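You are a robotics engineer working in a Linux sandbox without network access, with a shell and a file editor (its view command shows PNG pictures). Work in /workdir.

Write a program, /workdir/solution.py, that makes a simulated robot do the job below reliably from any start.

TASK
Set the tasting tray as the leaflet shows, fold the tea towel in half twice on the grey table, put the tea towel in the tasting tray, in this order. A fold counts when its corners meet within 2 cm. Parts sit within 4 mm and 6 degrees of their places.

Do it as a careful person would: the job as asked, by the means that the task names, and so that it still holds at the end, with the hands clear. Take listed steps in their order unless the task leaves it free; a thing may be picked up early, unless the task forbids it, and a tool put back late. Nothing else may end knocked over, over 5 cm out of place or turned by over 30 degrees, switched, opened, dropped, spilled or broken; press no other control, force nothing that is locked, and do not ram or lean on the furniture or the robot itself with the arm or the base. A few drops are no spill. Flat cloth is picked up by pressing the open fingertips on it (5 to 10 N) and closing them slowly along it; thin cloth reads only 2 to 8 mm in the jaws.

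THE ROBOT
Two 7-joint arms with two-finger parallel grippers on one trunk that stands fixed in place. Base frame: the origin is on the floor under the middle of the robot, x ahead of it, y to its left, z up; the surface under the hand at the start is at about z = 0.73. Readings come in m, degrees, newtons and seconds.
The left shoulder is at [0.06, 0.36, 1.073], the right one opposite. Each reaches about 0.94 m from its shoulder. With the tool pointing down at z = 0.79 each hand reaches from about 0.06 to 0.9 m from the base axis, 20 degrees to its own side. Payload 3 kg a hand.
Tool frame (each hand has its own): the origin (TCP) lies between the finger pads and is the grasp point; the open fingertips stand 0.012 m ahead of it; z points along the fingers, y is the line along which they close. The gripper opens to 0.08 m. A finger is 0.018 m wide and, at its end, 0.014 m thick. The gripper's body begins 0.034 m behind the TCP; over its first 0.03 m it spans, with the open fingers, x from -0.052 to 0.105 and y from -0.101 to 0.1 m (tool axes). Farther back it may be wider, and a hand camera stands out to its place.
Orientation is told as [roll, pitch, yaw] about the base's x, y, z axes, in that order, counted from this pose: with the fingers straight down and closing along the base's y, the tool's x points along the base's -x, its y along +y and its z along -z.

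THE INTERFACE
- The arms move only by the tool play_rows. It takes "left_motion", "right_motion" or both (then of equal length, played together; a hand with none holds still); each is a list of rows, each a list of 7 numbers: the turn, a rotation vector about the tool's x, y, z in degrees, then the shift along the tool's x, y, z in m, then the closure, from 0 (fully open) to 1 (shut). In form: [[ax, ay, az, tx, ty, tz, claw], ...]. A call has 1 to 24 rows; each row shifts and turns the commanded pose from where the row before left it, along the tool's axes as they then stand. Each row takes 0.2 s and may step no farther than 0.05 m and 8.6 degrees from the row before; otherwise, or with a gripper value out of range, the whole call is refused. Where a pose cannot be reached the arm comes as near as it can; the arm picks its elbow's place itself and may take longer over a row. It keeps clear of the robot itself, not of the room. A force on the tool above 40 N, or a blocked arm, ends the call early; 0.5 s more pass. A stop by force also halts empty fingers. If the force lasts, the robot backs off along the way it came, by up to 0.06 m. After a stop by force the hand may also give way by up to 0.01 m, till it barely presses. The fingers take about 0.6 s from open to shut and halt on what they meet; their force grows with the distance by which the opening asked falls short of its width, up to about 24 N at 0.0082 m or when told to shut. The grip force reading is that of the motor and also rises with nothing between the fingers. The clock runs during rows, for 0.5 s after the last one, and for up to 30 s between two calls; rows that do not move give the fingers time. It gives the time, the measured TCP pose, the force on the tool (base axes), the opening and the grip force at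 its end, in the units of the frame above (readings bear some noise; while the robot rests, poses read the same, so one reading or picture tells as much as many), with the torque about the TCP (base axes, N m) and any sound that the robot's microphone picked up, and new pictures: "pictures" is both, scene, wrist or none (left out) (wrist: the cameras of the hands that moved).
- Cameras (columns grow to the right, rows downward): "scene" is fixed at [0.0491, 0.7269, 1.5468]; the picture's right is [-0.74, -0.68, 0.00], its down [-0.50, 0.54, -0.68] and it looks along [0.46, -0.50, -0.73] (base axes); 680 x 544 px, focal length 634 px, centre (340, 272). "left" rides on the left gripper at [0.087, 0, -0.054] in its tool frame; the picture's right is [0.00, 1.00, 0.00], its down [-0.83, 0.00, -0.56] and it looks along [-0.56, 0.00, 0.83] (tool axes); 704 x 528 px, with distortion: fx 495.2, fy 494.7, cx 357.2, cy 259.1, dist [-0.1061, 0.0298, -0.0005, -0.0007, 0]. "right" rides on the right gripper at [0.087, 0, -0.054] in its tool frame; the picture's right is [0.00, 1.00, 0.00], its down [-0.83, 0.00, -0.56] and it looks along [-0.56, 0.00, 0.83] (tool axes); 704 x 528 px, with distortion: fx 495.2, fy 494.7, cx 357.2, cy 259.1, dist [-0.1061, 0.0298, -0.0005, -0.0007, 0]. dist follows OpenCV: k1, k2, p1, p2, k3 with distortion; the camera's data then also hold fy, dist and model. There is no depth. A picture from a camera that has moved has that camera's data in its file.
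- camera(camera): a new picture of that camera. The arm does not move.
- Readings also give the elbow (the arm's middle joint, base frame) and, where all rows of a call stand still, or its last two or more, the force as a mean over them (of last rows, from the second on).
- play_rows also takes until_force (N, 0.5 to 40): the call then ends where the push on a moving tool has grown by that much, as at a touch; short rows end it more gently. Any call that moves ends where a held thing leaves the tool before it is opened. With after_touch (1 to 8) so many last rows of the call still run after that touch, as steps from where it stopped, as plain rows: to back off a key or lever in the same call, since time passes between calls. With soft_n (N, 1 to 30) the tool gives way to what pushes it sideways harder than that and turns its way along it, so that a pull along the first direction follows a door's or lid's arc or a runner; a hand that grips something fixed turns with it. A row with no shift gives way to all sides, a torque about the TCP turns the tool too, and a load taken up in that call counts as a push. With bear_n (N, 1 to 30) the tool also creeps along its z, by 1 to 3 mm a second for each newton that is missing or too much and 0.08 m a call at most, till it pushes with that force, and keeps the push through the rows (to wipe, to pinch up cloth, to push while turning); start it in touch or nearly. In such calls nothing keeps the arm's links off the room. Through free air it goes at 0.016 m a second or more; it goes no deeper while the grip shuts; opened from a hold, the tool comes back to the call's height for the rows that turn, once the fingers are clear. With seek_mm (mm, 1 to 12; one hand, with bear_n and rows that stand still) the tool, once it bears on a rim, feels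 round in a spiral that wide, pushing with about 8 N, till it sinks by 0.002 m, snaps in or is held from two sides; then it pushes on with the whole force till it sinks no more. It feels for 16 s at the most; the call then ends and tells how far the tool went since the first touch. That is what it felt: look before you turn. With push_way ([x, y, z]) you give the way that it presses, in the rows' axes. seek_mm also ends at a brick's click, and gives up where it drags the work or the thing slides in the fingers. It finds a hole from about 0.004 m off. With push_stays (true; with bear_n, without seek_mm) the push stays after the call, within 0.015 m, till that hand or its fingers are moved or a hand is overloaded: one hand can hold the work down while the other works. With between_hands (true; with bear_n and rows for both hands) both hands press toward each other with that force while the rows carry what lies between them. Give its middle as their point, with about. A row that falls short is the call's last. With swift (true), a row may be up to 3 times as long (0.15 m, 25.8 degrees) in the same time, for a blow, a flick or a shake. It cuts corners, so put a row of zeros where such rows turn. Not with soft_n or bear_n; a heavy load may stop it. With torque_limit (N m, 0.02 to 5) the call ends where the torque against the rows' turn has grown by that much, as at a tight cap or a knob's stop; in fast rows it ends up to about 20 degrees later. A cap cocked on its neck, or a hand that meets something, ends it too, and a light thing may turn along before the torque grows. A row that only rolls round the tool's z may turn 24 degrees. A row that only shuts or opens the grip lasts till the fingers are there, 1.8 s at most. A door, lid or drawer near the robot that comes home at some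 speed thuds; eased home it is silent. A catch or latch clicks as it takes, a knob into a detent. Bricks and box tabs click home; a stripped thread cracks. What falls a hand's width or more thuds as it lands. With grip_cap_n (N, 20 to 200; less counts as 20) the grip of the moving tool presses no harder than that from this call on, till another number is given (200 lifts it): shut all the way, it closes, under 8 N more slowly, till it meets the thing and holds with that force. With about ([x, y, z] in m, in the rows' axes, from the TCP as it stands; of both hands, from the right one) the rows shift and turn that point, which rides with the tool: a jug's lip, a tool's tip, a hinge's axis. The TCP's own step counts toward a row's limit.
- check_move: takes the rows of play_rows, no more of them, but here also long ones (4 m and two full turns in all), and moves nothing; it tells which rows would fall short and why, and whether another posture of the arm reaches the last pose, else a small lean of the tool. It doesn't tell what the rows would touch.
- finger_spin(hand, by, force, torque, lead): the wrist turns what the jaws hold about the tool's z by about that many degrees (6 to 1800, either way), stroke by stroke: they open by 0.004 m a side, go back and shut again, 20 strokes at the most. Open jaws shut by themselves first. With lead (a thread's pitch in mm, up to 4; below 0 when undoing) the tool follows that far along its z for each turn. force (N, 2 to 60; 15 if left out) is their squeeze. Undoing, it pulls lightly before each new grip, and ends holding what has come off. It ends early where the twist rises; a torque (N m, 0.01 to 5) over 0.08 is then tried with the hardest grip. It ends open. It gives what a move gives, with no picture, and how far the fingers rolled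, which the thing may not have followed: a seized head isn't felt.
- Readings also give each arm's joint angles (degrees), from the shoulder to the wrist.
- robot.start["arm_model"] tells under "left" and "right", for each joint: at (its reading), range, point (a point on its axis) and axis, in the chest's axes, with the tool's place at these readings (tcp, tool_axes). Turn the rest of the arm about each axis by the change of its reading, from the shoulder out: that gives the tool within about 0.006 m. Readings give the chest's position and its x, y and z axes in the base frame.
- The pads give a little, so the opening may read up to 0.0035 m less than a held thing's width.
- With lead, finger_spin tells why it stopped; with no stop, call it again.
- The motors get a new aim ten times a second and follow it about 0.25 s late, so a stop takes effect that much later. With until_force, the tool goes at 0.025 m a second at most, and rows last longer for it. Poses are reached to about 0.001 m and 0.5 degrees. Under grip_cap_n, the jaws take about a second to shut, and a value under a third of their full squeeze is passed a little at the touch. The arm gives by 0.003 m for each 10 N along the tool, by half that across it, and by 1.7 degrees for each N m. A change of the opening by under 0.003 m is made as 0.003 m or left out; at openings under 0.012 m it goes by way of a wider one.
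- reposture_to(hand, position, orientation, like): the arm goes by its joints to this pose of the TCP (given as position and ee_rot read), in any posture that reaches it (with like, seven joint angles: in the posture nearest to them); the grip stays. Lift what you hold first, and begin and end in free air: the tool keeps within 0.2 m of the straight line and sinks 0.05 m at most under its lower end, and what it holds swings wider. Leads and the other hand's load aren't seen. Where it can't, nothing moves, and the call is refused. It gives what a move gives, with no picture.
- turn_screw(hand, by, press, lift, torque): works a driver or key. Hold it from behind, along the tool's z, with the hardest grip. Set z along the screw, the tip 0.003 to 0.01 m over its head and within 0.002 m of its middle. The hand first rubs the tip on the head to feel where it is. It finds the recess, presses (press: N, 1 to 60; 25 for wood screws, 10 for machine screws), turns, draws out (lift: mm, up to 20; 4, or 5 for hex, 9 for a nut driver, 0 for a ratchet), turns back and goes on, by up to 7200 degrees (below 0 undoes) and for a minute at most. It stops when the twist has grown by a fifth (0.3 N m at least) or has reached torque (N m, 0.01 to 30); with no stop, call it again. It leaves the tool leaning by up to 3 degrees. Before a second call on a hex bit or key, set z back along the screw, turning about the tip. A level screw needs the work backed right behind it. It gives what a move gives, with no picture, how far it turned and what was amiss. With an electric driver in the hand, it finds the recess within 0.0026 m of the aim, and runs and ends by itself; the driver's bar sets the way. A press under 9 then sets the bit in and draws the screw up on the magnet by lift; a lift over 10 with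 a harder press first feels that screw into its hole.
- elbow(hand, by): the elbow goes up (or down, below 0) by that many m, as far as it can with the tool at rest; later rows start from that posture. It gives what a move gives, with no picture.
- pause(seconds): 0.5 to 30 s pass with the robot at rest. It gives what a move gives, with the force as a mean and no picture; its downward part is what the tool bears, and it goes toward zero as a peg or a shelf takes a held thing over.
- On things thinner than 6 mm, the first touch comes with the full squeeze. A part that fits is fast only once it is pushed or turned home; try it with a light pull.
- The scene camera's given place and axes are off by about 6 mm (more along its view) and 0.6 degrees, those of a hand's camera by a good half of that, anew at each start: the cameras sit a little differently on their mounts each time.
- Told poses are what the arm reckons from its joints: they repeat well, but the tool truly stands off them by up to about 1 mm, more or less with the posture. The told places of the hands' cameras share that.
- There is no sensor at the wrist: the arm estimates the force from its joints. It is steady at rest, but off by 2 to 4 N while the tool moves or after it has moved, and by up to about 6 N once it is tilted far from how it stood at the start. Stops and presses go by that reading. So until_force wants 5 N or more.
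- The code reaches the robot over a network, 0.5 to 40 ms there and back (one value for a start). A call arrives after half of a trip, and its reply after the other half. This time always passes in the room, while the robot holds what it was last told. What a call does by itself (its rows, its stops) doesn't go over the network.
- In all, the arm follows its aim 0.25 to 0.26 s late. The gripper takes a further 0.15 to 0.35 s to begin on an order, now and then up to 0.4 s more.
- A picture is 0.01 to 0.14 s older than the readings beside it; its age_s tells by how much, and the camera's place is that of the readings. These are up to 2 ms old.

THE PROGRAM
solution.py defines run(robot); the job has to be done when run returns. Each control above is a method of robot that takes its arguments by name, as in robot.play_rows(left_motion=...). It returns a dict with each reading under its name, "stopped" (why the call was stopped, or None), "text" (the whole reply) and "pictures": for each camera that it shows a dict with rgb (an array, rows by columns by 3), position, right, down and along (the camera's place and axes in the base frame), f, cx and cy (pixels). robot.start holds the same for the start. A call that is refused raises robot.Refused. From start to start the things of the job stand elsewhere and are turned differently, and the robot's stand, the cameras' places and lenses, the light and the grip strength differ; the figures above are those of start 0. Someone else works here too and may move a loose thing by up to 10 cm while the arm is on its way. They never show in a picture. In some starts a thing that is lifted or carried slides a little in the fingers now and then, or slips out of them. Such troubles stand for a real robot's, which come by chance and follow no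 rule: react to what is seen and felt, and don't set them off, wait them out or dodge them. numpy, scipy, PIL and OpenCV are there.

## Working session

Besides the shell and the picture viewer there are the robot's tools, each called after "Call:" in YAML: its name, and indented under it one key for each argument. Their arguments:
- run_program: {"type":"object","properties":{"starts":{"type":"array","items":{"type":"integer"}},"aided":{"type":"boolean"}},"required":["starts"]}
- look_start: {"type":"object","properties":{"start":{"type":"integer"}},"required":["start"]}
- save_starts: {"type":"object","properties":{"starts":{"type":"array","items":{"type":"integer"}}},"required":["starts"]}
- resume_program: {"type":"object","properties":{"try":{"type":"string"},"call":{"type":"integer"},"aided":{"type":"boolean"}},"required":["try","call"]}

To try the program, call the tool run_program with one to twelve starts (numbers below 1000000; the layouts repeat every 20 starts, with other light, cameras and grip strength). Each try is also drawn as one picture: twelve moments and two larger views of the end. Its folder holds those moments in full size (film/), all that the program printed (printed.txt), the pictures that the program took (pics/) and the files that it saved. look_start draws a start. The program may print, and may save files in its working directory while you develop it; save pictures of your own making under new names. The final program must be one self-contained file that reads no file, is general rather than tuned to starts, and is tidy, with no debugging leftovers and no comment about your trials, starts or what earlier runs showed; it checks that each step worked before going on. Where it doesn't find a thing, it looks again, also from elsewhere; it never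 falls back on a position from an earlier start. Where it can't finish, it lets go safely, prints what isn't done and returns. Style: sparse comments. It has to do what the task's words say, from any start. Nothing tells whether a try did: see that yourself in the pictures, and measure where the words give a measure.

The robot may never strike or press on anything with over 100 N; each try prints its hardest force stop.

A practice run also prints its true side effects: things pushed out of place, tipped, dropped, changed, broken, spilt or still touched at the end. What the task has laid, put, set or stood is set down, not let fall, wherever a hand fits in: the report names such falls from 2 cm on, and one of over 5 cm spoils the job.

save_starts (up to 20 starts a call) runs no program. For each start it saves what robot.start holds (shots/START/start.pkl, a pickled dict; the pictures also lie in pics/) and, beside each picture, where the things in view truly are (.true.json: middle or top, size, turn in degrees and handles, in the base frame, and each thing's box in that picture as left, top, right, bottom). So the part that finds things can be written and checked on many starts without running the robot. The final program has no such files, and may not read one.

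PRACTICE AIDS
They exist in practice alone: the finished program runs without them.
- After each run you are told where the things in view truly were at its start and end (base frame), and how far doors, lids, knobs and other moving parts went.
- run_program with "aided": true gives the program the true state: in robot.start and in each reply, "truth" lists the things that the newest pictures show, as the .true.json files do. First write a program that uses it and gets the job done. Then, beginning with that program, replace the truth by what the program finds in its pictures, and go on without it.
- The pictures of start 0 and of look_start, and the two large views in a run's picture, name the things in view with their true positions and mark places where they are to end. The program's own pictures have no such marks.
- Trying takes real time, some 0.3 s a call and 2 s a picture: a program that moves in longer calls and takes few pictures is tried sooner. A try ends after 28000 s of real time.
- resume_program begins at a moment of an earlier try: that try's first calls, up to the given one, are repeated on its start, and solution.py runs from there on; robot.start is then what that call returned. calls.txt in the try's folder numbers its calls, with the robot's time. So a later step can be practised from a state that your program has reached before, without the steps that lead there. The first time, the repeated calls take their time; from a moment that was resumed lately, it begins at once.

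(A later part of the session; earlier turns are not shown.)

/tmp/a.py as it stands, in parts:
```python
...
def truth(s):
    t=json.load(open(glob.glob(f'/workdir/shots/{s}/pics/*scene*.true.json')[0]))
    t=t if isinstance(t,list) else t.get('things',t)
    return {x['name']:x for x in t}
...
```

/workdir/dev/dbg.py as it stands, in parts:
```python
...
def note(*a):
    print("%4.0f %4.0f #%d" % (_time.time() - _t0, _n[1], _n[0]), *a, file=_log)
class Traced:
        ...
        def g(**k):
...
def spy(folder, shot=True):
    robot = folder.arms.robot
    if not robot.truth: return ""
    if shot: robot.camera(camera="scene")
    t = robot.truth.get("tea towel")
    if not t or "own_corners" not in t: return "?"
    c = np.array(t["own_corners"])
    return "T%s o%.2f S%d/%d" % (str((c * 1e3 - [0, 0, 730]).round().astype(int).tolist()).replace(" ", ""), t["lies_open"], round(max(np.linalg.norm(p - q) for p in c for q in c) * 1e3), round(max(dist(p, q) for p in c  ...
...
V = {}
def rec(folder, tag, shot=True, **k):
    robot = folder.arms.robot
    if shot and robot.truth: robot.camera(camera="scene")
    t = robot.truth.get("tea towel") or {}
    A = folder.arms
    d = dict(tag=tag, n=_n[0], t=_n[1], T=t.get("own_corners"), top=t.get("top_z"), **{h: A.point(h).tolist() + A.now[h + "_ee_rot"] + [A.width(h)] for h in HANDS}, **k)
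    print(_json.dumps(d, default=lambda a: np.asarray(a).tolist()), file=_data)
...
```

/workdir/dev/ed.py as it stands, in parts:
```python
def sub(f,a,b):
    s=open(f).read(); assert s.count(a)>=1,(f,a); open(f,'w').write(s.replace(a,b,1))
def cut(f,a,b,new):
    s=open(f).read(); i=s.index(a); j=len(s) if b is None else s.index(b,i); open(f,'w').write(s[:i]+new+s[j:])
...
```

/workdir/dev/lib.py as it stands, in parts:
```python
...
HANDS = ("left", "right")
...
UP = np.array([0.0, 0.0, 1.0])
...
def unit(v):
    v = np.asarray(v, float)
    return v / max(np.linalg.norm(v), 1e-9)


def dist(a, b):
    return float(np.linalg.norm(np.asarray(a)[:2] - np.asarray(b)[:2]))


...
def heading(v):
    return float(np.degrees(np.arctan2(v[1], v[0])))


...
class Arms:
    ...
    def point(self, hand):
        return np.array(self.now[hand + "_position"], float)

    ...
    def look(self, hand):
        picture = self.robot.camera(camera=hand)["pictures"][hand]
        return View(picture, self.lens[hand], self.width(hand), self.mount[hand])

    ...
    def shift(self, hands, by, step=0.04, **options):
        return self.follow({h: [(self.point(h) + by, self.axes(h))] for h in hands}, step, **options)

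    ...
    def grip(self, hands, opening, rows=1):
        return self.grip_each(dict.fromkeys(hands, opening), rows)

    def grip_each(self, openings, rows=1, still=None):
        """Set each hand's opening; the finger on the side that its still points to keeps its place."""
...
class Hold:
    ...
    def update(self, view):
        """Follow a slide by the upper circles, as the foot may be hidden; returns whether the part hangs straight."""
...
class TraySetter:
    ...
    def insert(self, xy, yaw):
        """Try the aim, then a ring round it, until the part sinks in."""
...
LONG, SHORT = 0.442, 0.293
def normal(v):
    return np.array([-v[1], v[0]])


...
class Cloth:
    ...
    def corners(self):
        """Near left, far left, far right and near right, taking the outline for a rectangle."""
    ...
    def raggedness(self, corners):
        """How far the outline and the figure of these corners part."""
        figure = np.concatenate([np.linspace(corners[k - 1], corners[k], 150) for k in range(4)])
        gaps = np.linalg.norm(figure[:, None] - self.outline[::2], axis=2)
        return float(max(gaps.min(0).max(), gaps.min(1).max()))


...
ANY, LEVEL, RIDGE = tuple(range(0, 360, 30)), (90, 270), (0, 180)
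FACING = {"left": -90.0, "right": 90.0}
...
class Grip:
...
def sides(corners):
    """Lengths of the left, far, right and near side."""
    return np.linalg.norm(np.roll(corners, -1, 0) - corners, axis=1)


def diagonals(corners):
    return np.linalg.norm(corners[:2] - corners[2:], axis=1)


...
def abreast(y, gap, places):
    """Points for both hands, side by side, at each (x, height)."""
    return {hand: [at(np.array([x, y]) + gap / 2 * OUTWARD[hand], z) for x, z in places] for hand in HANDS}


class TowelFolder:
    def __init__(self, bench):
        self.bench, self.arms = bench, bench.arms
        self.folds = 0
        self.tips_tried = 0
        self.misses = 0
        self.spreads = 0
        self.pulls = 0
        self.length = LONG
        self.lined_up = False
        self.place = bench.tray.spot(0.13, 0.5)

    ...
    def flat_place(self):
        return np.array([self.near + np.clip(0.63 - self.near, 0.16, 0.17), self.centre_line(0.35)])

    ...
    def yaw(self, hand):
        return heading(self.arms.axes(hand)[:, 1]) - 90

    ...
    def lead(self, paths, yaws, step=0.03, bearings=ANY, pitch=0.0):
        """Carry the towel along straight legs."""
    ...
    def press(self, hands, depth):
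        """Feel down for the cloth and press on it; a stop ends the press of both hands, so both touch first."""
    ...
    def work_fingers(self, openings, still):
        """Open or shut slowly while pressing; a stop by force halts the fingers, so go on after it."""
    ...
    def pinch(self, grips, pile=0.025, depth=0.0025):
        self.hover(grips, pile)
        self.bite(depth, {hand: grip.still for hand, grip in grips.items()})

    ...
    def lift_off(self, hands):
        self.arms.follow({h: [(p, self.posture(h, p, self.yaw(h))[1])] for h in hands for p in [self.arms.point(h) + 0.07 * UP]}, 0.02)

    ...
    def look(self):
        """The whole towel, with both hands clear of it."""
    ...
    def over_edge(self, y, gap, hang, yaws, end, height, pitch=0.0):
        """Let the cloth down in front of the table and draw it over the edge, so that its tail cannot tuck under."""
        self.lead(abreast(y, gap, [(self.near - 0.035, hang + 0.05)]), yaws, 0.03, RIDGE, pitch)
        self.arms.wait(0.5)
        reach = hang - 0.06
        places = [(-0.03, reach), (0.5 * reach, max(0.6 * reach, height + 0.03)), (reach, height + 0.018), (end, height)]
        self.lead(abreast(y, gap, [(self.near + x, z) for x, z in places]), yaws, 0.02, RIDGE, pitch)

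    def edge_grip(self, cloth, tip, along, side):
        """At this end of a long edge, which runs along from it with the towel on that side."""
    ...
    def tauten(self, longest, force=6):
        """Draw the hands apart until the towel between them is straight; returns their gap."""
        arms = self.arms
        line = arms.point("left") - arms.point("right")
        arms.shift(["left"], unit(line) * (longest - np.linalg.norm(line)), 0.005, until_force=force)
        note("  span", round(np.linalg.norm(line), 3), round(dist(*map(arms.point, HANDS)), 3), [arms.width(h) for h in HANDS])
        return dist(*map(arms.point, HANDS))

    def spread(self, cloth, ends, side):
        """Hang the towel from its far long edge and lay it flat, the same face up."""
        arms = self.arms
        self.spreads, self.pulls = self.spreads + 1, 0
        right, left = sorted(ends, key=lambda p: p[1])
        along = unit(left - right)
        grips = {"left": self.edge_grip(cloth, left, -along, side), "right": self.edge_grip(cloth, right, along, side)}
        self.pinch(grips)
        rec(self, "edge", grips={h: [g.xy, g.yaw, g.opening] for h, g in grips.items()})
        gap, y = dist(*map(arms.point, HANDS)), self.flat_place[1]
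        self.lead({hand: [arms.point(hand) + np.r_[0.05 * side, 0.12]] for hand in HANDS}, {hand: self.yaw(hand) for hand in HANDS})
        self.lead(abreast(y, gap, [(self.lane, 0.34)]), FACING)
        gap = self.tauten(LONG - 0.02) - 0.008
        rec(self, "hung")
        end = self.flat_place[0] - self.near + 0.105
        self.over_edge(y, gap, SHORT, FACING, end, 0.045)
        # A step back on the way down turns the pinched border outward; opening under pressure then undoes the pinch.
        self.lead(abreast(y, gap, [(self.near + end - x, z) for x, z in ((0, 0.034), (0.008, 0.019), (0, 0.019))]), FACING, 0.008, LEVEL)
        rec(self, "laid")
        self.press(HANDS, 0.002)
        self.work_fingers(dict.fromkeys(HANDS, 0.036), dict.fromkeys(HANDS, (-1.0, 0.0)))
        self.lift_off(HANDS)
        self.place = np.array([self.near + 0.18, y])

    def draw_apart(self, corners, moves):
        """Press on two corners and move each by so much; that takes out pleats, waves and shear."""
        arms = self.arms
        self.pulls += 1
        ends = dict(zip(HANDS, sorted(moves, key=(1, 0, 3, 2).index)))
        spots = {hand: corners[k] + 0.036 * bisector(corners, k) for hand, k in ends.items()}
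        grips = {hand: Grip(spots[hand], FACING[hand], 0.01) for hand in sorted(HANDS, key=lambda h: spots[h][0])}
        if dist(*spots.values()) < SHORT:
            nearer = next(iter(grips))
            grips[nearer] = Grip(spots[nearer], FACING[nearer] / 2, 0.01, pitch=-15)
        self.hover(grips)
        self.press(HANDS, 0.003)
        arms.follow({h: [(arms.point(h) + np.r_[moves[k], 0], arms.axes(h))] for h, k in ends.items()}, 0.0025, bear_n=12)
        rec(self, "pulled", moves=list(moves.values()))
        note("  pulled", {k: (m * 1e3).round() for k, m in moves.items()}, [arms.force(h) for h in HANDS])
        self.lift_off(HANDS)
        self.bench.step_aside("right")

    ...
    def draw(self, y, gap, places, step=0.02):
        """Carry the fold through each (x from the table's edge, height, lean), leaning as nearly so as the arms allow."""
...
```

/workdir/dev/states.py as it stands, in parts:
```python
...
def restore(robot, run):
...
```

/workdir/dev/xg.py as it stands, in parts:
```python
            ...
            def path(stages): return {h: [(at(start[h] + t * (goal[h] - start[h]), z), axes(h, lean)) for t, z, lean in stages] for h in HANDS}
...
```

```bash
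cd /workdir; cat dev/ed.py; cat > /tmp/e.py <<'EOF'
import sys; sys.path.insert(0,'dev')
from ed import *
cut(W, '''    def spread(self, cloth, ends, side):''', '''    def draw_apart(''', '''    def hang_out(self, side, end, height):
        """Lift the held long edge towards that side, let the towel hang and draw it onto the table; returns (y, gap)."""
        arms = self.arms
        gap, y = dist(*map(arms.point, HANDS)), self.flat_place[1]
        self.pulls, self.place = 0, self.flat_place
        self.lead({hand: [arms.point(hand) + np.r_[0.05 * side, 0.12]] for hand in HANDS}, {hand: self.yaw(hand) for hand in HANDS})
        self.lead(abreast(y, gap, [(self.lane, 0.34)]), FACING)
        gap = self.tauten(LONG - 0.02) - 0.008
        rec(self, "hung")
        self.over_edge(y, gap, SHORT, FACING, end, height)
        return y, gap

    def spread(self, cloth, ends, side):
        """Hang the towel from its far long edge and lay it flat, the same face up."""
        self.spreads += 1
        right, left = sorted(ends, key=lambda p: p[1])
        along = unit(left - right)
        grips = {"left": self.edge_grip(cloth, left, -along, side), "right": self.edge_grip(cloth, right, along, side)}
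        self.pinch(grips)
        rec(self, "edge", grips={h: [g.xy, g.yaw, g.opening] for h, g in grips.items()})
        end = self.flat_place[0] - self.near + 0.105
        y, gap = self.hang_out(side, end, 0.045)
        # A step back on the way down turns the pinched border outward; opening under pressure then undoes the pinch.
        self.lead(abreast(y, gap, [(self.near + end - x, z) for x, z in ((0, 0.034), (0.008, 0.019), (0, 0.019))]), FACING, 0.008, LEVEL)
        rec(self, "laid")
        self.press(HANDS, 0.002)
        self.work_fingers(dict.fromkeys(HANDS, 0.036), dict.fromkeys(HANDS, (-1.0, 0.0)))
        self.lift_off(HANDS)

    def turn_over(self, corners):
        """Hang the towel from its near corners, so that the far side falls open, and lay it flat, the other face up."""
        arms = self.arms
        self.turns += 1
        flap, opening, inset, lean, low = V["turn"]
        grips = {}
        for hand, k, other in (("left", 0, 3), ("right", 3, 0)):
            along = unit(corners[other] - corners[k])
            inward = normal(along) * np.sign(normal(along)[0])
            grips[hand] = Grip(corners[k] + (inset + 0.004 * self.misses) * along + (flap - opening / 2) * inward, heading(along), opening, inward)
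        self.pinch(grips)
        rec(self, "edge"); V.get("pic") and [arms.look(h) for h in HANDS]
        y, gap = self.hang_out(inward, 0.25, 0.06)
        self.draw(y, gap, [(0.28, low, lean)], 0.01)
        rec(self, "laid"); V.get("pic") and [arms.look(h) for h in HANDS]
        arms.grip(HANDS, 0.03)
        arms.shift(HANDS, np.array([0.02, 0, 0.004]), 0.005)
        self.lift_off(HANDS)

''')
sub(W, "        self.spreads = 0\n        self.pulls = 0", "        self.spreads = 0\n        self.turns = 0\n        self.pulls = 0")
EOF
python3 /tmp/e.py; cat >> dev/dbg.py <<'EOF'
V.update(span=.475, turn=(.02,.032,.013,30,.037))
EOF
cat > dev/xv.py <<'EOF'
def run(robot):
    b = restore(robot, RUN)
    f = TowelFolder(b)
    t = b.arms.robot.truth.get("tea towel")
    f.place = f.flat_place
    def see():
        c = f.look(); k = c.corners()
        note("LOOK", "area %.4f" % c.area, (sides(k) * 1e3).round(), (diagonals(k) * 1e3).round(), "rag %.0f" % (c.raggedness(k) * 1e3), spy(f, False))
        rec(f, "look", False, corners=k)
        return k
    try:
        exec(DO, globals(), locals())
    except Trouble as t:
        note("TROUBLE", t)
EOF
./rx dev/xv.py "RUN='141_start27'; DO='V[\"pic\"]=1; f.turn_over(see()); f.turn_over(see()); see()'"
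```

```text
def sub(f,a,b):
    s=open(f).read(); assert s.count(a)>=1,(f,a); open(f,'w').write(s.replace(a,b,1))
def cut(f,a,b,new):
    s=open(f).read(); i=s.index(a); j=len(s) if b is None else s.index(b,i); open(f,'w').write(s[:i]+new+s[j:])
H='/workdir/src/00_head.py'; V='/workdir/src/10_view.py'; T='/workdir/src/40_tray.py'; A='/workdir/src/30_arms.py'; P='/workdir/src/20_parts.py'
C='/workdir/src/50_cloth.py'; W='/workdir/src/60_towel.py'
```

Call:
resume_program:
  try: "141_start27"
  call: 288
  aided: true

```text
start 27: the program ran to its end; ended at 410 s after 15 calls; force stops 6, the hardest at 43 N; side effects: none; picture: runs/142_start27/film.png
truly, at the start (base frame, m): tasting cup middle [0.652, 0.071, 0.763], turned -155.0 degrees; infuser basket middle [0.528, -0.158, 0.757], turned -99.0 degrees; cup lid middle [0.454, -0.009, 0.743], turned 141.0 degrees; sand timer middle [0.658, -0.029, 0.772], turned -18.0 degrees; leaf caddy middle [0.556, -0.088, 0.753], turned 94.0 degrees; caddy lid middle [0.665, -0.146, 0.742], turned -150.0 degrees; tea towel middle [0.546, 0.192, 0.752], its own corners [[0.418, 0.19, 0.731], [0.496, 0.143, 0.731], [0.676, 0.262, 0.731], [0.61, 0.242, 0.731]], 18% lying open; grey table top [0.63, 0.015, 0.73], turned -90.0 degrees; tasting tray top [0.593, -0.315, 0.736], turned -90.0 degrees; tasting tray middle [0.545, -0.315, 0.744], turned -90.0 degrees; tasting tray leaflet middle [0.824, 0.077, 0.863], turned -90.0 degrees
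truly, at the end (base frame, m): tasting cup middle [0.409, -0.249, 0.769], turned -115.0 degrees; tea towel middle [0.484, 0.126, 0.734], its own corners [[0.365, -0.099, 0.745], [0.631, -0.078, 0.733], [0.605, 0.348, 0.734], [0.354, 0.339, 0.731]], 85% lying open; grey table top [0.63, 0.015, 0.73], turned -90.0 degrees; tasting tray top [0.593, -0.315, 0.736], turned -90.0 degrees; tasting tray middle [0.545, -0.315, 0.744], turned -90.0 degrees
```

```bash
cd /workdir; cat runs/142_start27/log.txt; cut -c1-330 runs/142_start27/trace.txt; cat dev/top.py | head -40; cat sh
```

```text
 343  390 #4 LOOK area 0.1153 [268. 420. 289. 443.] [509. 517.] rag 26 T[[349,-101,13],[630,-78,3],[605,348,8],[348,340,1]] o0.87 S517/517
 352  404 #11    press [(13.6, 8), (13.5, 8)]
 355  406 #12   halted [0.0, 0.002]
 356  407 #13   pinched [0.0, 0.002]
 360  410 #15 TROUBLE the towel is not in the fingers
#1 0.0 camera {'camera': 'left'} 
#2 0.0 camera {'camera': 'right'} 
#3 389.7 play_rows L[1 [8.6 0.8 4.8] c0.00] p[0.5539 0.1377 1.1587] r[-0.3 30.4  0.1] f[-1.  -1.9 -1.7] w0.0801 g0 {}  stops so far: 5, the hardest at 43 N
#4 389.7 camera {'camera': 'left'} 
#5 393.1 play_rows L[12 [139.2  34.  403.9] c0.60] p[0.3496 0.3281 0.8052] r[  0.3  -0.1 -90.6] f[ 0.  -0.8 -0.5] w0.0325 g0 {}  stops so far: 5, the hardest at 43 N
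#6 394.0 play_rows L[2 [-0.7  0.7 35.2] c0.60] p[0.3508 0.3276 0.7706] r[ -0.2   0.3 -90.4] f[-0.9 -0.8 -0.7] w0.0325 g0 {}  stops so far: 5, the hardest at 43 N
#7 397.1 play_rows R[12 [-146.6  267.9  294.8] c0.60] p[ 0.3478 -0.0879  0.8063] r[ 0.3 -0.1 89.6] f[1.5 0.5 0.5] w0.0325 g0 {}  stops so far: 5, the hardest at 43 N
#8 398.0 play_rows R[2 [ 1.7 -0.2 36.3] c0.60] p[ 0.3484 -0.0897  0.7698] r[-0.2 -0.2 89.4] f[0.8 0.7 0.8] w0.0325 g0 {}  stops so far: 5, the hardest at 43 N
#9 400.4 play_rows L[10 [-0.2  0.2 36.5] c0.60] p[0.3511 0.3277 0.744 ] r[ -0.2   0.3 -90.4] f[-0.8 -0.6 -0.1] w0.0325 g0 {'until_force': 8} stopped in row 9 (left hand): the force on the tool changed by as much as was asked; the commanded pose now lies on the row's line, as far along as the tool got stops so far: 5, the hardest
#10 402.8 play_rows R[10 [ 0.1  0.1 36. ] c0.60] p[ 0.3489 -0.0897  0.7438] r[-0.3 -0.2 89.4] f[-0.1  1.4  3.3] w0.0325 g0 {'until_force': 8} stopped in row 9 (right hand): the force on the tool changed by as much as was asked; the commanded pose now lies on the row's line, as far along as the tool got stops so far: 5, the harde
#11 403.5 play_rows L[1 [-0.   0.   2.5] c0.60] p[0.3511 0.3278 0.7436] r[  0.    0.3 -90.4] f[-2.2 -1.2  7.6] w0.0322 g0 R[1 [0.  0.  2.5] c0.60] p[ 0.3487 -0.0897  0.7435] r[-0.5 -0.3 89.4] f[ 0.6 -0.3  7.6] w0.0325 g0 {}  stops so far: 5, the hardest at 43 N
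#12 406.0 play_rows L[8 [ 0.  16.1  0. ] c1.00] p[0.3662 0.3272 0.7441] r[ -0.1   0.3 -90.3] f[-0.5 -0.9  0.8] w0.0000 g0 R[8 [  0.  -16.2   0. ] c1.00] p[ 0.3631 -0.0887  0.7442] r[-0.4 -0.2 89.6] f[0.8 1.  1.9] w0.0020 g9 {} stopped in row 8 (left hand): the force on the tool passed its limit at 40 N (the readings are from aft
#13 406.7 play_rows L[1 [0. 0. 0.] c1.00] p[0.3663 0.3271 0.7443] r[ -0.1   0.3 -90.4] f[-1.2 -0.8  0.1] w0.0000 g0 R[1 [0. 0. 0.] c1.00] p[ 0.3633 -0.0888  0.7442] r[-0.4 -0.2 89.6] f[-0.1  0.7  2.3] w0.0020 g9 {}  stops so far: 6, the hardest at 43 N
#14 408.6 play_rows L[1 [0. 0. 0.] c0.44] p[0.367  0.3271 0.7443] r[  0.    0.3 -90.3] f[-0.7 -0.5 -1.3] w0.0448 g0 R[1 [0. 0. 0.] c0.44] p[ 0.3633 -0.0889  0.7441] r[-0.5 -0.2 89.6] f[-0.2  0.6  1.4] w0.0448 g0 {}  stops so far: 6, the hardest at 43 N
#15 409.9 play_rows L[4 [  0.2  -6.8 -69.5] c0.44] p[0.3669 0.3269 0.8141] r[-15.1  -0.3 -90.2] f[ 1.2 -1.2 -3.5] w0.0448 g0 R[4 [ -0.2  -0.4 -70. ] c0.44] p[ 0.3634 -0.0896  0.8132] r[-0.1 -0.2 89.6] f[0.2 0.6 0.7] w0.0451 g0 {}  stops so far: 6, the hardest at 43 N
import sys; sys.path.insert(0,'/workdir/dev')
from t6 import *
import json
# top.py half scale cols run@n,n : rectified hand picture at or before call n, with true corners
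half,scale,cols=float(sys.argv[1]),float(sys.argv[2]),int(sys.argv[3]); out=[];names=[]
for a in sys.argv[4:]:
    run,ks=a.split('@'); S,log=load(run); D={r['n']:r for r in map(json.loads,open(f'/workdir/runs/{run}/data.txt'))}
    for k in map(int,ks.split(',')):
        T=np.array(D[k]['T']); v=S[max(c for c in S if c<=k and S[c].hand in HANDS)].view()
        cl=Cloth(v,Grid.around(T.mean(0)[:2],.42,.001),tray_of(run))
        g=Grid.around(cl.middle,half,.001/scale); rgb,ok=v.chart(g,.003); im=np.ascontiguousarray((rgb*ok[...,None]).astype(np.uint8)[...,::-1])
        for i,p in enumerate(T):
            q=tuple(int(round(x)) for x in g.index(p[:2])[::-1]); cv2.circle(im,q,2,(0,0,255),-1); cv2.putText(im,str(i),(q[0]+4,q[1]+4+3*i),0,.4,(0,255,255))
        out.append(im); names.append(f'{run}@{k}')
mont(out,'/workdir/view/a.png',cols,1,names)
#!/bin/bash
# sh RUN [count] [pattern]: the last pictures of a run
cd /workdir; python3 - "$@" <<'P'
import cv2,glob,numpy as np,sys
n=int(sys.argv[2]) if len(sys.argv)>2 else 8
fs=sorted(glob.glob(f'/workdir/runs/{sys.argv[1]}/pics/*{sys.argv[3] if len(sys.argv)>3 else ""}.png'),key=lambda f:int(f.split('/')[-1].split('_')[0]))[-n:]
print([f.split('/')[-1][:-4] for f in fs])
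ims=[cv2.resize(cv2.imread(f),(400,310)) for f in fs]
while len(ims)%4: ims.append(ims[0]*0)
cv2.imwrite('/workdir/view/a.png',np.vstack([np.hstack(ims[i:i+4]) for i in range(0,len(ims),4)]))
P
```

```bash
cd /workdir; cat > /tmp/e.py <<'EOF'
import sys; sys.path.insert(0,'dev')
from ed import *
cut(W, '''        flap, opening, inset, lean, low = V["turn"]''', '''    def draw_apart(''', '''        inside, opening, inset, dip, wide = V["turn"]
        grips = {}
        for hand, k, other in (("left", 0, 3), ("right", 3, 0)):
            along = unit(corners[other] - corners[k])
            inward = normal(along) * np.sign(normal(along)[0])
            grips[hand] = Grip(corners[k] + (inset + 0.004 * self.misses) * along + inside * inward, heading(along), opening)
        self.pinch(grips)
        rec(self, "edge"); V.get("pic") and [arms.look(h) for h in HANDS]
        y, gap = self.hang_out(inward, 0.265, 0.035)
        self.lead(abreast(y, gap, [(self.near + 0.275, 0.022)]), FACING, 0.008, LEVEL)
        rec(self, "laid"); V.get("pic") and [arms.look(h) for h in HANDS]
        # The nearer finger sweeps the held border outward.
        arms.grip_each(dict.fromkeys(HANDS, wide), 4, dict.fromkeys(HANDS, (1.0, 0.0)))
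        V.get("pic") and [arms.look(h) for h in HANDS]
        arms.shift(HANDS, -0.005 * UP)
        arms.grip_each(dict.fromkeys(HANDS, 0.0), 8, dict.fromkeys(HANDS, (1.0, 0.0))) if 0 else None
        arms.shift(HANDS, np.array([0.06, 0, 0]), 0.008)
        V.get("pic") and [arms.look(h) for h in HANDS]
        self.lift_off(HANDS)

''')
EOF
python3 /tmp/e.py; sed -i 's/^V.update(span=.475, turn=.*/V.update(span=.475, turn=(.015,.05,.013,0,.025))/' dev/dbg.py
./rx dev/xv.py "RUN='141_start27'; DO='V[\"pic\"]=1; f.turn_over(see()); c=f.look(); k=see(); f.spread(c, (k[1],k[2]), np.array([-1.,0])); see()'"
```

```text
(no output)
```

Call:
resume_program:
  try: "141_start27"
  call: 288
  aided: true

```text
start 27: the program ran to its end; ended at 491 s after 72 calls; force stops 1, the hardest at 40 N; side effects: none; picture: runs/143_start27/film.png
truly, at the start (base frame, m): tasting cup middle [0.652, 0.071, 0.763], turned -155.0 degrees; infuser basket middle [0.528, -0.158, 0.757], turned -99.0 degrees; cup lid middle [0.454, -0.009, 0.743], turned 141.0 degrees; sand timer middle [0.658, -0.029, 0.772], turned -18.0 degrees; leaf caddy middle [0.556, -0.088, 0.753], turned 94.0 degrees; caddy lid middle [0.665, -0.146, 0.742], turned -150.0 degrees; tea towel middle [0.546, 0.192, 0.752], its own corners [[0.418, 0.19, 0.731], [0.496, 0.143, 0.731], [0.676, 0.262, 0.731], [0.61, 0.242, 0.731]], 18% lying open; grey table top [0.63, 0.015, 0.73], turned -90.0 degrees; tasting tray top [0.593, -0.315, 0.736], turned -90.0 degrees; tasting tray middle [0.545, -0.315, 0.744], turned -90.0 degrees; tasting tray leaflet middle [0.824, 0.077, 0.863], turned -90.0 degrees
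truly, at the end (base frame, m): tasting cup middle [0.409, -0.249, 0.769], turned -115.0 degrees; infuser basket middle [0.409, -0.249, 0.787], turned -38.0 degrees; cup lid middle [0.41, -0.25, 0.821], turned 142.0 degrees; sand timer middle [0.409, -0.323, 0.778], turned -98.0 degrees; leaf caddy middle [0.409, -0.388, 0.759], turned 45.0 degrees; caddy lid middle [0.409, -0.389, 0.787], turned -81.0 degrees; tea towel middle [0.485, 0.139, 0.732], its own corners [[0.633, -0.083, 0.731], [0.342, -0.08, 0.731], [0.341, 0.367, 0.731], [0.633, 0.355, 0.736]], 99% lying open; grey table top [0.63, 0.015, 0.73], turned -90.0 degrees; tasting tray top [0.593, -0.315, 0.736], turned -90.0 degrees; tasting tray middle [0.545, -0.315, 0.744], turned -90.0 degrees; tasting tray leaflet middle [0.824, 0.077, 0.863], turned -90.0 degrees
```

```bash
cd /workdir; cat runs/143_start27/log.txt; ./sh 143_start27 12 't'
```

```text
   3  390 #4 LOOK area 0.1153 [267. 419. 288. 443.] [508. 516.] rag 26 T[[349,-101,13],[630,-78,3],[605,348,8],[348,340,1]] o0.87 S517/517
  12  403 #11    press [(13.6, 7), (13.6, 8)]
  24  411 #14   pinched [0.0025, 0.0025]
  34  415 #20   span 0.415 0.421 [0.0025, 0.0025]
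  69  440 #42 LOOK area 0.1299 [295. 437. 290. 447.] [533. 526.] rag 8 T[[636,-78,5],[346,-88,1],[333,359,1],[625,353,13]] o0.98 S532/532
  79  455 #49    press [(14.1, 4), (14.0, 7)]
  85  460 #52   pinched [0.0025, 0.0022]
  92  465 #56   span 0.409 0.422 [0.0025, 0.0022]
 115  480 #66    press [(13.9, 4), (14.0, 4)]
 123  491 #72 LOOK area 0.1306 [296. 443. 292. 448.] [538. 529.] rag 8 T[[633,-83,1],[342,-80,1],[341,367,1],[633,355,6]] o0.99 S536/536
['333_left', '346_left', '347_right', '358_left', '359_right', '361_left', '362_right', '365_left', '366_right', '370_left', '372_left', '403_left']
```

View /workdir/view/a.png

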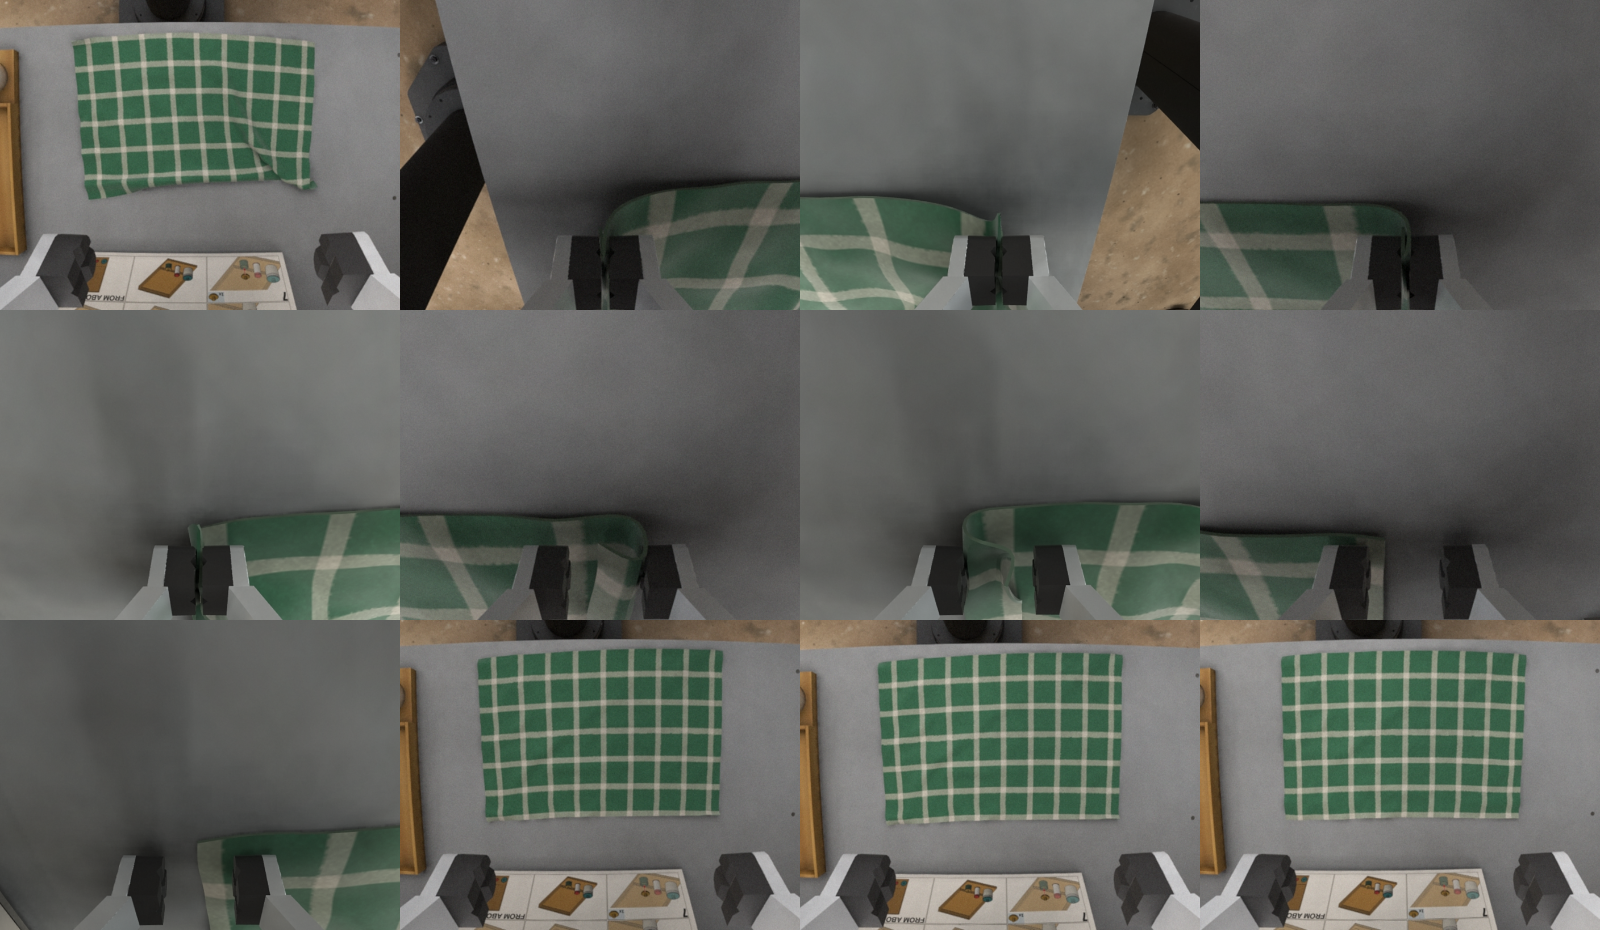

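```bash
cd /workdir; for r in 141_start23 141_start24 138_start* 133* 134* 135* 136* 137*; do for d in runs/$r; do [ -d $d ] && { echo "== $d"; grep -E "pinched|LOOK 2|LOOK area" $d/log.txt | tail -4 | cut -c1-200; }; done; done 2>/dev/null; ls runs | grep -E '^13[3-8]'
```

```text
== runs/141_start23
 835  730 #453 LOOK 2 area 0.0207 True [140. 130. 138. 127.] [178. 200.] rag 37 T[[518,146,1],[533,129,1],[499,154,8],[505,156,2]] o0.15 S43/42
 856  741 #460   pinched [0.0039]
 916  777 #478   pinched [0.0076]
 966  810 #494   pinched [0.002]
== runs/141_start24
 920  742 #472 LOOK 2 area 0.0342 True [153. 225. 157. 219.] [271. 271.] rag 5 T[[374,109,1],[379,114,3],[369,113,6],[366,115,6]] o0.27 S13/13
 946  773 #484 LOOK 2 area 0.0342 True [221. 152. 227. 157.] [271. 273.] rag 5 T[[471,-7,1],[476,-13,3],[475,-2,6],[477,1,6]] o0.26 S14/14
 965  791 #492   pinched [0.0067]
 989  801 #499 LOOK 2 area 0.0297 True [217. 155. 208. 161.] [259. 271.] rag 36 T[[476,-238,7],[482,-255,9],[483,-249,12],[485,-249,14]] o0.23 S18/18
== runs/138_start21
 913  717 #447 LOOK 2 area 0.0333 True [155. 222. 148. 221.] [270. 266.] rag 7 T[[377,12,4],[374,17,1],[374,20,18],[378,14,6]] o0.26 S17/9
 939  742 #458 LOOK 2 area 0.0337 True [225. 155. 223. 147.] [267. 273.] rag 5 T[[460,-104,4],[465,-102,1],[469,-103,18],[463,-105,6]] o0.25 S17/9
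 963  761 #466   pinched [0.0056]
 989  772 #473 LOOK 2 area 0.0299 True [235. 157. 214.  91.] [267. 240.] rag 27 T[[480,-337,12],[486,-335,9],[478,-352,20],[475,-354,9]] o0.22 S22/22
== runs/138_start22
 919  729 #450 LOOK 2 area 0.0332 True [151. 221. 148. 219.] [265. 266.] rag 4 T[[420,10,1],[427,12,3],[437,14,5],[423,19,19]] o0.26 S20/17
 952  762 #462 LOOK 2 area 0.0339 True [224. 154. 227. 147.] [271. 272.] rag 7 T[[517,-102,1],[520,-107,3],[519,-113,4],[524,-106,13]] o0.26 S14/11
 980  782 #470   pinched [0.0056]
1004  793 #477 LOOK 2 area 0.0321 True [219. 154. 189. 159.] [263. 250.] rag 16 T[[536,-327,7],[538,-334,11],[537,-346,12],[544,-345,13]] o0.24 S21/20
== runs/138_start26
 316  278 #212   pinched [0.0029]
 369  311 #228   pinched [0.0025]
 426  356 #249   pinched [0.0027, 0.0025]
 615  561 #359   pinched [0.0021, 0.0027]
== runs/138_start29
 841  634 #396   pinched [0.0027]
 897  666 #412   pinched [0.0112]
 946  703 #429   pinched [0.0045]
 990  732 #445   pinched [0.0]
== runs/138_start31
 779  612 #407   pinched [0.0026]
 834  656 #431   pinched [0.0041]
 883  689 #449   pinched [0.0029]
 952  731 #469   pinched [0.0]
== runs/138_start36
 746  636 #440 LOOK 2 area 0.0334 True [153. 222. 147. 226.] [270. 269.] rag 6 T[[530,63,3],[527,62,1],[528,59,10],[531,61,7]] o0.26 S10/4
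 773  664 #451 LOOK 2 area 0.0341 True [228. 155. 226. 149.] [269. 277.] rag 5 T[[622,-53,3],[621,-51,1],[619,-51,10],[620,-54,7]] o0.26 S9/4
 796  683 #459   pinched [0.0065]
 825  697 #466 LOOK 2 area 0.0309 True [214. 156. 203. 151.] [265. 252.] rag 19 T[[638,-288,9],[632,-279,9],[637,-289,14],[639,-290,12]] o0.23 S13/13
== runs/133_start17
 111  604 #4 LOOK 2 area 0.0351 True [230. 157. 229. 150.] [275. 278.] rag 10 T[[575,-151,8],[578,-154,6],[573,-159,4],[575,-154,1]] o0.26 S9/8
 129  620 #12   pinched [0.0032]
== runs/134_start17
   3  604 #4 LOOK 2 area 0.0351 True [231. 158. 227. 152.] [275. 279.] rag 11 T[[575,-151,8],[578,-154,6],[573,-159,4],[575,-154,1]] o0.26 S9/8
  18  619 #12   pinched [0.0022]
== runs/135_start17
   3  604 #4 LOOK 2 area 0.0351 True [230. 158. 228. 150.] [275. 278.] rag 12 T[[575,-151,8],[578,-154,6],[573,-159,4],[575,-154,1]] o0.26 S9/8
  24  622 #12   pinched [0.004]
== runs/136_start17
   3  604 #4 LOOK 2 area 0.0351 True [230. 158. 228. 150.] [275. 278.] rag 12 T[[575,-151,8],[578,-154,6],[573,-159,4],[575,-154,1]] o0.26 S9/8
  23  622 #12   pinched [0.0043]
== runs/137_start17
   3  604 #4 LOOK 2 area 0.0351 True [231. 158. 227. 152.] [275. 279.] rag 11 T[[575,-151,8],[578,-154,6],[573,-159,4],[575,-154,1]] o0.26 S9/8
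  22  622 #12   pinched [0.004]
133_start17
134_start17
135_start17
136_start17
137_start17
138_start21
138_start22
138_start26
138_start29
138_start31
138_start36
```

```bash
cd /workdir; ls runs/141_start35/pics | tail -12; sed -n '/TRAYDONE/,$p' runs/141_start35/log.txt | cut -c1-200; awk -F'[# ]' '$2>=203' runs/141_start35/trace.txt | cut -c1-200 | head -40
```

```text
250_left.json
250_left.png
253_left.json
253_left.png
254_scene.json
254_scene.png
262_left.json
262_left.png
264_left.json
264_left.png
276_left.json
276_left.png
 227  224 #199 TRAYDONE
 227  224 #199 LOOK variants {'span': 0.475}
 230  229 #202 LOOK 0 area 0.0241 True [306. 123. 227.  60.] [232. 321.] rag 61 T[[528,103,1],[632,69,1],[788,165,37],[716,74,28]] o0.19 S270/267
 239  237 #206    press [(13.6, 8)]
 248  242 #209   pinched [0.0067]
 315  267 #222   tip left [1049.  420.] 57 15
 323  272 #225 TROUBLE the left hand did not arrive (None)
 337  280 #232 LOOK 0 area 0.0477 True [376.  27. 447. 191.] [383. 451.] rag 42 T[[727,585,352],[733,496,140],[845,653,-34],[717,503,61]] o0.12 S409/197
 353  291 #237 TROUBLE the right hand did not arrive (None)
 374  305 #245 TROUBLE the left hand did not arrive (None)
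 381  310 #251 TROUBLE the left hand did not arrive (None)
 390  317 #257 TROUBLE the left hand did not arrive (None)
 398  322 #263 TROUBLE the left hand did not arrive (None)
 406  328 #269 TROUBLE the left hand did not arrive (None)
 415  335 #275 TROUBLE the left hand did not arrive (None)
 422  341 #281 TROUBLE the left hand did not arrive (None)
 429  346 #287 TROUBLE the left hand did not arrive (None)
 437  352 #293 TROUBLE the left hand did not arrive (None)
 445  358 #299 TROUBLE the left hand did not arrive (None)
 454  366 #305 TROUBLE the left hand did not arrive (None)
 462  373 #311 TROUBLE the left hand did not arrive (None)
 471  380 #317 TROUBLE the left hand did not arrive (None)
 479  387 #323 TROUBLE the left hand did not arrive (None)
 487  394 #329 TROUBLE the left hand did not arrive (None)
 496  401 #335 TROUBLE the left hand did not arrive (None)
 504  408 #341 TROUBLE the left hand did not arrive (None)
 514  415 #347 TROUBLE the left hand did not arrive (None)
 520  421 #353 TROUBLE the left hand did not arrive (None)
 527  426 #359 TROUBLE the left hand did not arrive (None)
 535  432 #365 TROUBLE the left hand did not arrive (None)
 543  438 #371 TROUBLE the left hand did not arrive (None)
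 550  444 #377 TROUBLE the left hand did not arrive (None)
 558  450 #383 TROUBLE the left hand did not arrive (None)
 566  456 #389 TROUBLE the left hand did not arrive (None)
 573  462 #395 TROUBLE the left hand did not arrive (None)
 581  469 #401 TROUBLE the left hand did not arrive (None)
 588  474 #407 TROUBLE the left hand did not arrive (None)
 595  480 #413 TROUBLE the left hand did not arrive (None)
 602  486 #419 TROUBLE the left hand did not arrive (None)
 608  491 #425 TROUBLE the left hand did not arrive (None)
 615  497 #431 TROUBLE the left hand did not arrive (None)
 621  503 #437 TROUBLE the left hand did not arrive (None)
 629  508 #443 TROUBLE the left hand did not arrive (None)
 636  514 #449 TROUBLE the left hand did not arrive (None)
 643  520 #455 TROUBLE the left hand did not arrive (None)
 651  525 #461 TROUBLE the left hand did not arrive (None)
 659  531 #467 TROUBLE the left hand did not arrive (None)
 666  537 #473 TROUBLE the left hand did not arrive (None)
 673  542 #479 TROUBLE the left hand did not arrive (None)
 681  548 #485 TROUBLE the left hand did not arrive (None)
 689  554 #491 TROUBLE the left hand did not arrive (None)
 697  559 #497 TROUBLE the left hand did not arrive (None)
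 705  565 #503 TROUBLE the left hand did not arrive (None)
 713  571 #509 TROUBLE the left hand did not arrive (None)
 720  576 #515 TROUBLE the left hand did not arrive (None)
 727  582 #521 TROUBLE the left hand did not arrive (None)
 734  588 #527 TROUBLE the left hand did not arrive (None)
 741  594 #533 TROUBLE the left hand did not arrive (None)
 750  600 #539 TROUBLE the left hand did not arrive (None)
 757  605 #545 TROUBLE the left hand did not arrive (None)
 764  611 #551 TROUBLE the left hand did not arrive (None)
 771  616 #557 TROUBLE the left hand did not arrive (None)
 778  622 #563 TROUBLE the left hand did not arrive (None)
 785  628 #569 TROUBLE the left hand did not arrive (None)
 792  633 #575 TROUBLE the left hand did not arrive (None)
 799  639 #581 TROUBLE the left hand did not arrive (None)
 806  645 #587 TROUBLE the left hand did not arrive (None)
 813  650 #593 TROUBLE the left hand did not arrive (None)
 820  656 #599 TROUBLE the left hand did not arrive (None)
 827  662 #605 TROUBLE the left hand did not arrive (None)
 834  667 #611 TROUBLE the left hand did not arrive (None)
 841  673 #617 TROUBLE the left hand did not arrive (None)
 848  678 #623 TROUBLE the left hand did not arrive (None)
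 855  684 #629 TROUBLE the left hand did not arrive (None)
 862  690 #635 TROUBLE the left hand did not arrive (None)
 868  695 #641 TROUBLE the left hand did not arrive (None)
 876  701 #647 TROUBLE the left hand did not arrive (None)
 882  706 #653 TROUBLE the left hand did not arrive (None)
 890  713 #659 TROUBLE the left hand did not arrive (None)
 896  718 #665 TROUBLE the left hand did not arrive (None)
 903  724 #671 TROUBLE the left hand did not arrive (None)
 910  729 #677 TROUBLE the left hand did not arrive (None)
 916  735 #683 TROUBLE the left hand did not arrive (None)
 923  741 #689 TROUBLE the left hand did not arrive (None)
 930  747 #695 TROUBLE the left hand did not arrive (None)
#203 232.3 play_rows L[7 [-42.1  -2.6 323.9] c0.38] p[0.5862 0.0855 0.8183] r[-0.1  0.1 25.5] f[ 1.1 -1.   1.5] w0.0500 g0 {} 
#204 233.2 play_rows L[2 [ 1.1 -0.3 33.3] c0.38] p[0.5849 0.0843 0.7855] r[-0.1  0.1 25.5] f[-0.8 -0.3  2.1] w0.0500 g0 {} 
#205 236.2 play_rows L[13 [-0.1  0.1 51.5] c0.38] p[0.5854 0.0838 0.7439] r[-0.1  0.1 25.5] f[ 0.8 -0.6  2.7] w0.0500 g0 {'until_force': 8} stopped in row 13 (left hand): the force on the tool changed
#206 236.9 play_rows L[1 [-0.   0.   2.5] c0.38] p[0.5855 0.0838 0.7436] r[ 0.   0.1 25.5] f[-0.1  0.4  8. ] w0.0503 g0 {} 
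#207 238.6 play_rows L[1 [0. 0. 0.] c0.78] p[0.5858 0.0849 0.7436] r[ 0.2 -0.1 25.5] f[-0.4  2.1  5.6] w0.0166 g1 {} 
#208 239.9 play_rows L[1 [0. 0. 0.] c1.00] p[0.586  0.0844 0.7436] r[ 0.  -0.1 25.3] f[-0.6  0.2  5.1] w0.0096 g21 {} 
#209 241.5 play_rows L[5 [ -0.   0. -20.] c1.00] p[0.5854 0.0846 0.7608] r[ 0.1 -0.1 25.3] f[-0.9  0.6 -2.2] w0.0067 g14 {} 
#210 246.8 play_rows L[24 [ -76.8  -63.4 -391.7] c1.00] p[0.521  0.0082 1.1528] r[ -0.1   0.  -89.6] f[-0.1  0.2  1.2] w0.0063 g14 {} 
#211 250.5 play_rows L[16 [-127.9 -155.9  212.5] c1.00] p[ 0.3655 -0.1204  0.9406] r[ -0.1   0.1 -90. ] f[ 0.   0.3 -0.2] w0.0063 g14 {} 
#212 251.5 pause {'seconds': 0.5} 
#213 251.5 camera {'camera': 'scene'} 
#214 256.9 play_rows L[24 [299.8 351.8  43.5] c1.00] p[0.7208 0.178  0.8973] r[  0.2   0.  -90. ] f[-0.3 -1.3 -0.3] w0.0063 g14 {} 
#215 258.6 play_rows L[6 [142.5 -15.  106.9] c1.00] p[0.7058 0.3191 0.7897] r[  0.2  -0.1 -90. ] f[-1.6  0.5  0.1] w0.0063 g14 {} 
#216 259.7 play_rows L[1 [0. 0. 0.] c0.44] p[0.7058 0.3199 0.79  ] r[  0.2  -0.1 -90. ] f[-0.5  0.4  0. ] w0.0451 g0 {} 
#217 261.0 play_rows L[4 [ -0.1   0.2 -70. ] c0.44] p[0.7062 0.3205 0.8596] r[  0.2   0.  -90. ] f[-0.4  0.3  0.5] w0.0451 g0 {} 
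#218 264.1 play_rows L[12 [ -20.6 -185.2 -283. ] c0.00] p[0.6119 0.1394 1.156 ] r[ 0.1 20.4  0.3] f[-0.6  0.  -0.1] w0.0799 g0 {} 
#219 264.1 camera {'camera': 'left'} 
#220 266.7 play_rows L[4 [-29.6 151.5 -27.3] c0.00] p[0.6473 0.2917 1.1738] r[-0.3  9.9 -0.3] f[ 0.3 -1.5  0.1] w0.0799 g0 {} 
#221 266.7 camera {'camera': 'left'} 
#222 266.7 camera {'camera': 'scene'} 
#223 270.1 play_rows L[11 [-337.1   76.4  220.7] c0.38] p[0.9389 0.3851 1.0698] r[  1.5 -28.3  11.1] f[1.7 1.  0.8] w0.0500 g0 {}  left hand out of reach, approached as far as the arm can: row 7 (row 
#224 271.2 play_rows L[4 [-25.4 146.8  17.5] c0.38] p[0.9373 0.4421 1.0689] r[  1.4 -28.4  11. ] f[1.4 0.8 1.5] w0.0500 g0 {}  left hand out of reach, approached as far as the arm can: row 2 (row 2: t
#225 272.0 play_rows L[5 [-48.3 -47.7  79. ] c0.38] p[0.9391 0.4403 1.068 ] r[  1.6 -28.9  10.8] f[ 1.  -0.1  0.7] w0.0500 g0 {}  left hand out of reach, approached as far as the arm can: row 1 (row 1
#226 273.2 play_rows L[4 [-43.8 118.7 -29.6] c0.38] p[0.9369 0.4501 1.0717] r[  1.6 -29.   10.8] f[ 2.3 -1.  -0.4] w0.0500 g0 {}  left hand out of reach, approached as far as the arm can: row 1 (row 1
#227 274.5 play_rows R[4 [  -0.2 -119.8  -50.4] c0.00] p[ 0.4203 -0.5403  1.1494] r[ 0.3  0.  -0.1] f[-2.   0.8  0.2] w0.0799 g0 {} 
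#228 275.8 play_rows R[4 [  0.4 120.1  49.8] c0.00] p[ 0.42   -0.4201  1.0998] r[ 0.1  0.1 -0.2] f[-1.8 -0.6 -1. ] w0.0799 g0 {} 
#229 278.1 play_rows L[5 [ 199.2  -46.7 -109.5] c0.00] p[0.7194 0.3751 1.1241] r[-0.1  5.   0.1] f[0.7 0.2 0.6] w0.0799 g0 {} 
#230 278.1 camera {'camera': 'left'} 
#231 279.7 play_rows L[3 [-32.7 129.5   3.5] c0.00] p[0.7523 0.5056 1.1199] r[-0.1 -4.8 -0.2] f[1.2 0.3 0.4] w0.0799 g0 {} 
#232 279.7 camera {'camera': 'left'} 
#233 282.5 play_rows L[9 [332.7 -56.2   4.5] c0.00] p[0.4205 0.4494 1.0982] r[ 0.  -0.6  0.2] f[ 1.  -1.5  1.2] w0.0799 g0 {} 
#234 286.9 play_rows R[24 [-800.7  373.7  449.5] c0.50] p[0.7068 0.2216 1.0402] r[  8.5 -25.5  53.5] f[-2.5 -0.4  0. ] w0.0400 g0 {}  right hand out of reach, approached as far as the arm can: row 16 
#235 287.8 play_rows R[2 [6.4 0.  7.7] c0.50] p[0.7042 0.2206 1.0299] r[  8.5 -25.4  53.5] f[-1.5  1.3  0.5] w0.0400 g0 {} 
#236 289.2 play_rows R[4 [108.9 -80.6 -64.3] c0.50] p[0.704  0.0705 1.0313] r[  8.3 -25.8  54. ] f[-1.2  1.3  0.2] w0.0400 g0 {} 
#237 290.9 play_rows R[14 [-433.8   -8.8  319.5] c0.50] p[0.7424 0.1843 1.0249] r[  7.5 -29.   61.3] f[-0.4  0.2  0.4] w0.0400 g0 {}  right hand out of reach, approached as far as the arm can: row 3 (
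#238 292.3 play_rows L[4 [ -0.2 119.8 -50.4] c0.00] p[0.4202 0.5694 1.1494] r[-0.2  0.   0.1] f[ 1.2 -2.6  0.7] w0.0799 g0 {} 
#239 294.2 play_rows R[4 [  67.7  -45.  -101.4] c0.50] p[0.7421 0.0647 1.0756] r[  7.5 -29.   61.2] f[-2.1  1.4 -0.2] w0.0400 g0 {} 
#240 297.9 play_rows R[15 [ 475.8 -204.1 -181. ] c0.50] p[ 0.4191 -0.42    1.0984] r[0.2 0.  0.1] f[-1.3  0.6  0. ] w0.0400 g0 {} 
#241 300.7 play_rows L[7 [-308.2   20.   106.1] c0.00] p[0.7354 0.5905 1.0677] r[  0.  -10.1   0.1] f[ 0.9 -0.4 -0.5] w0.0799 g0 {} 
#242 300.7 camera {'camera': 'left'} 
```

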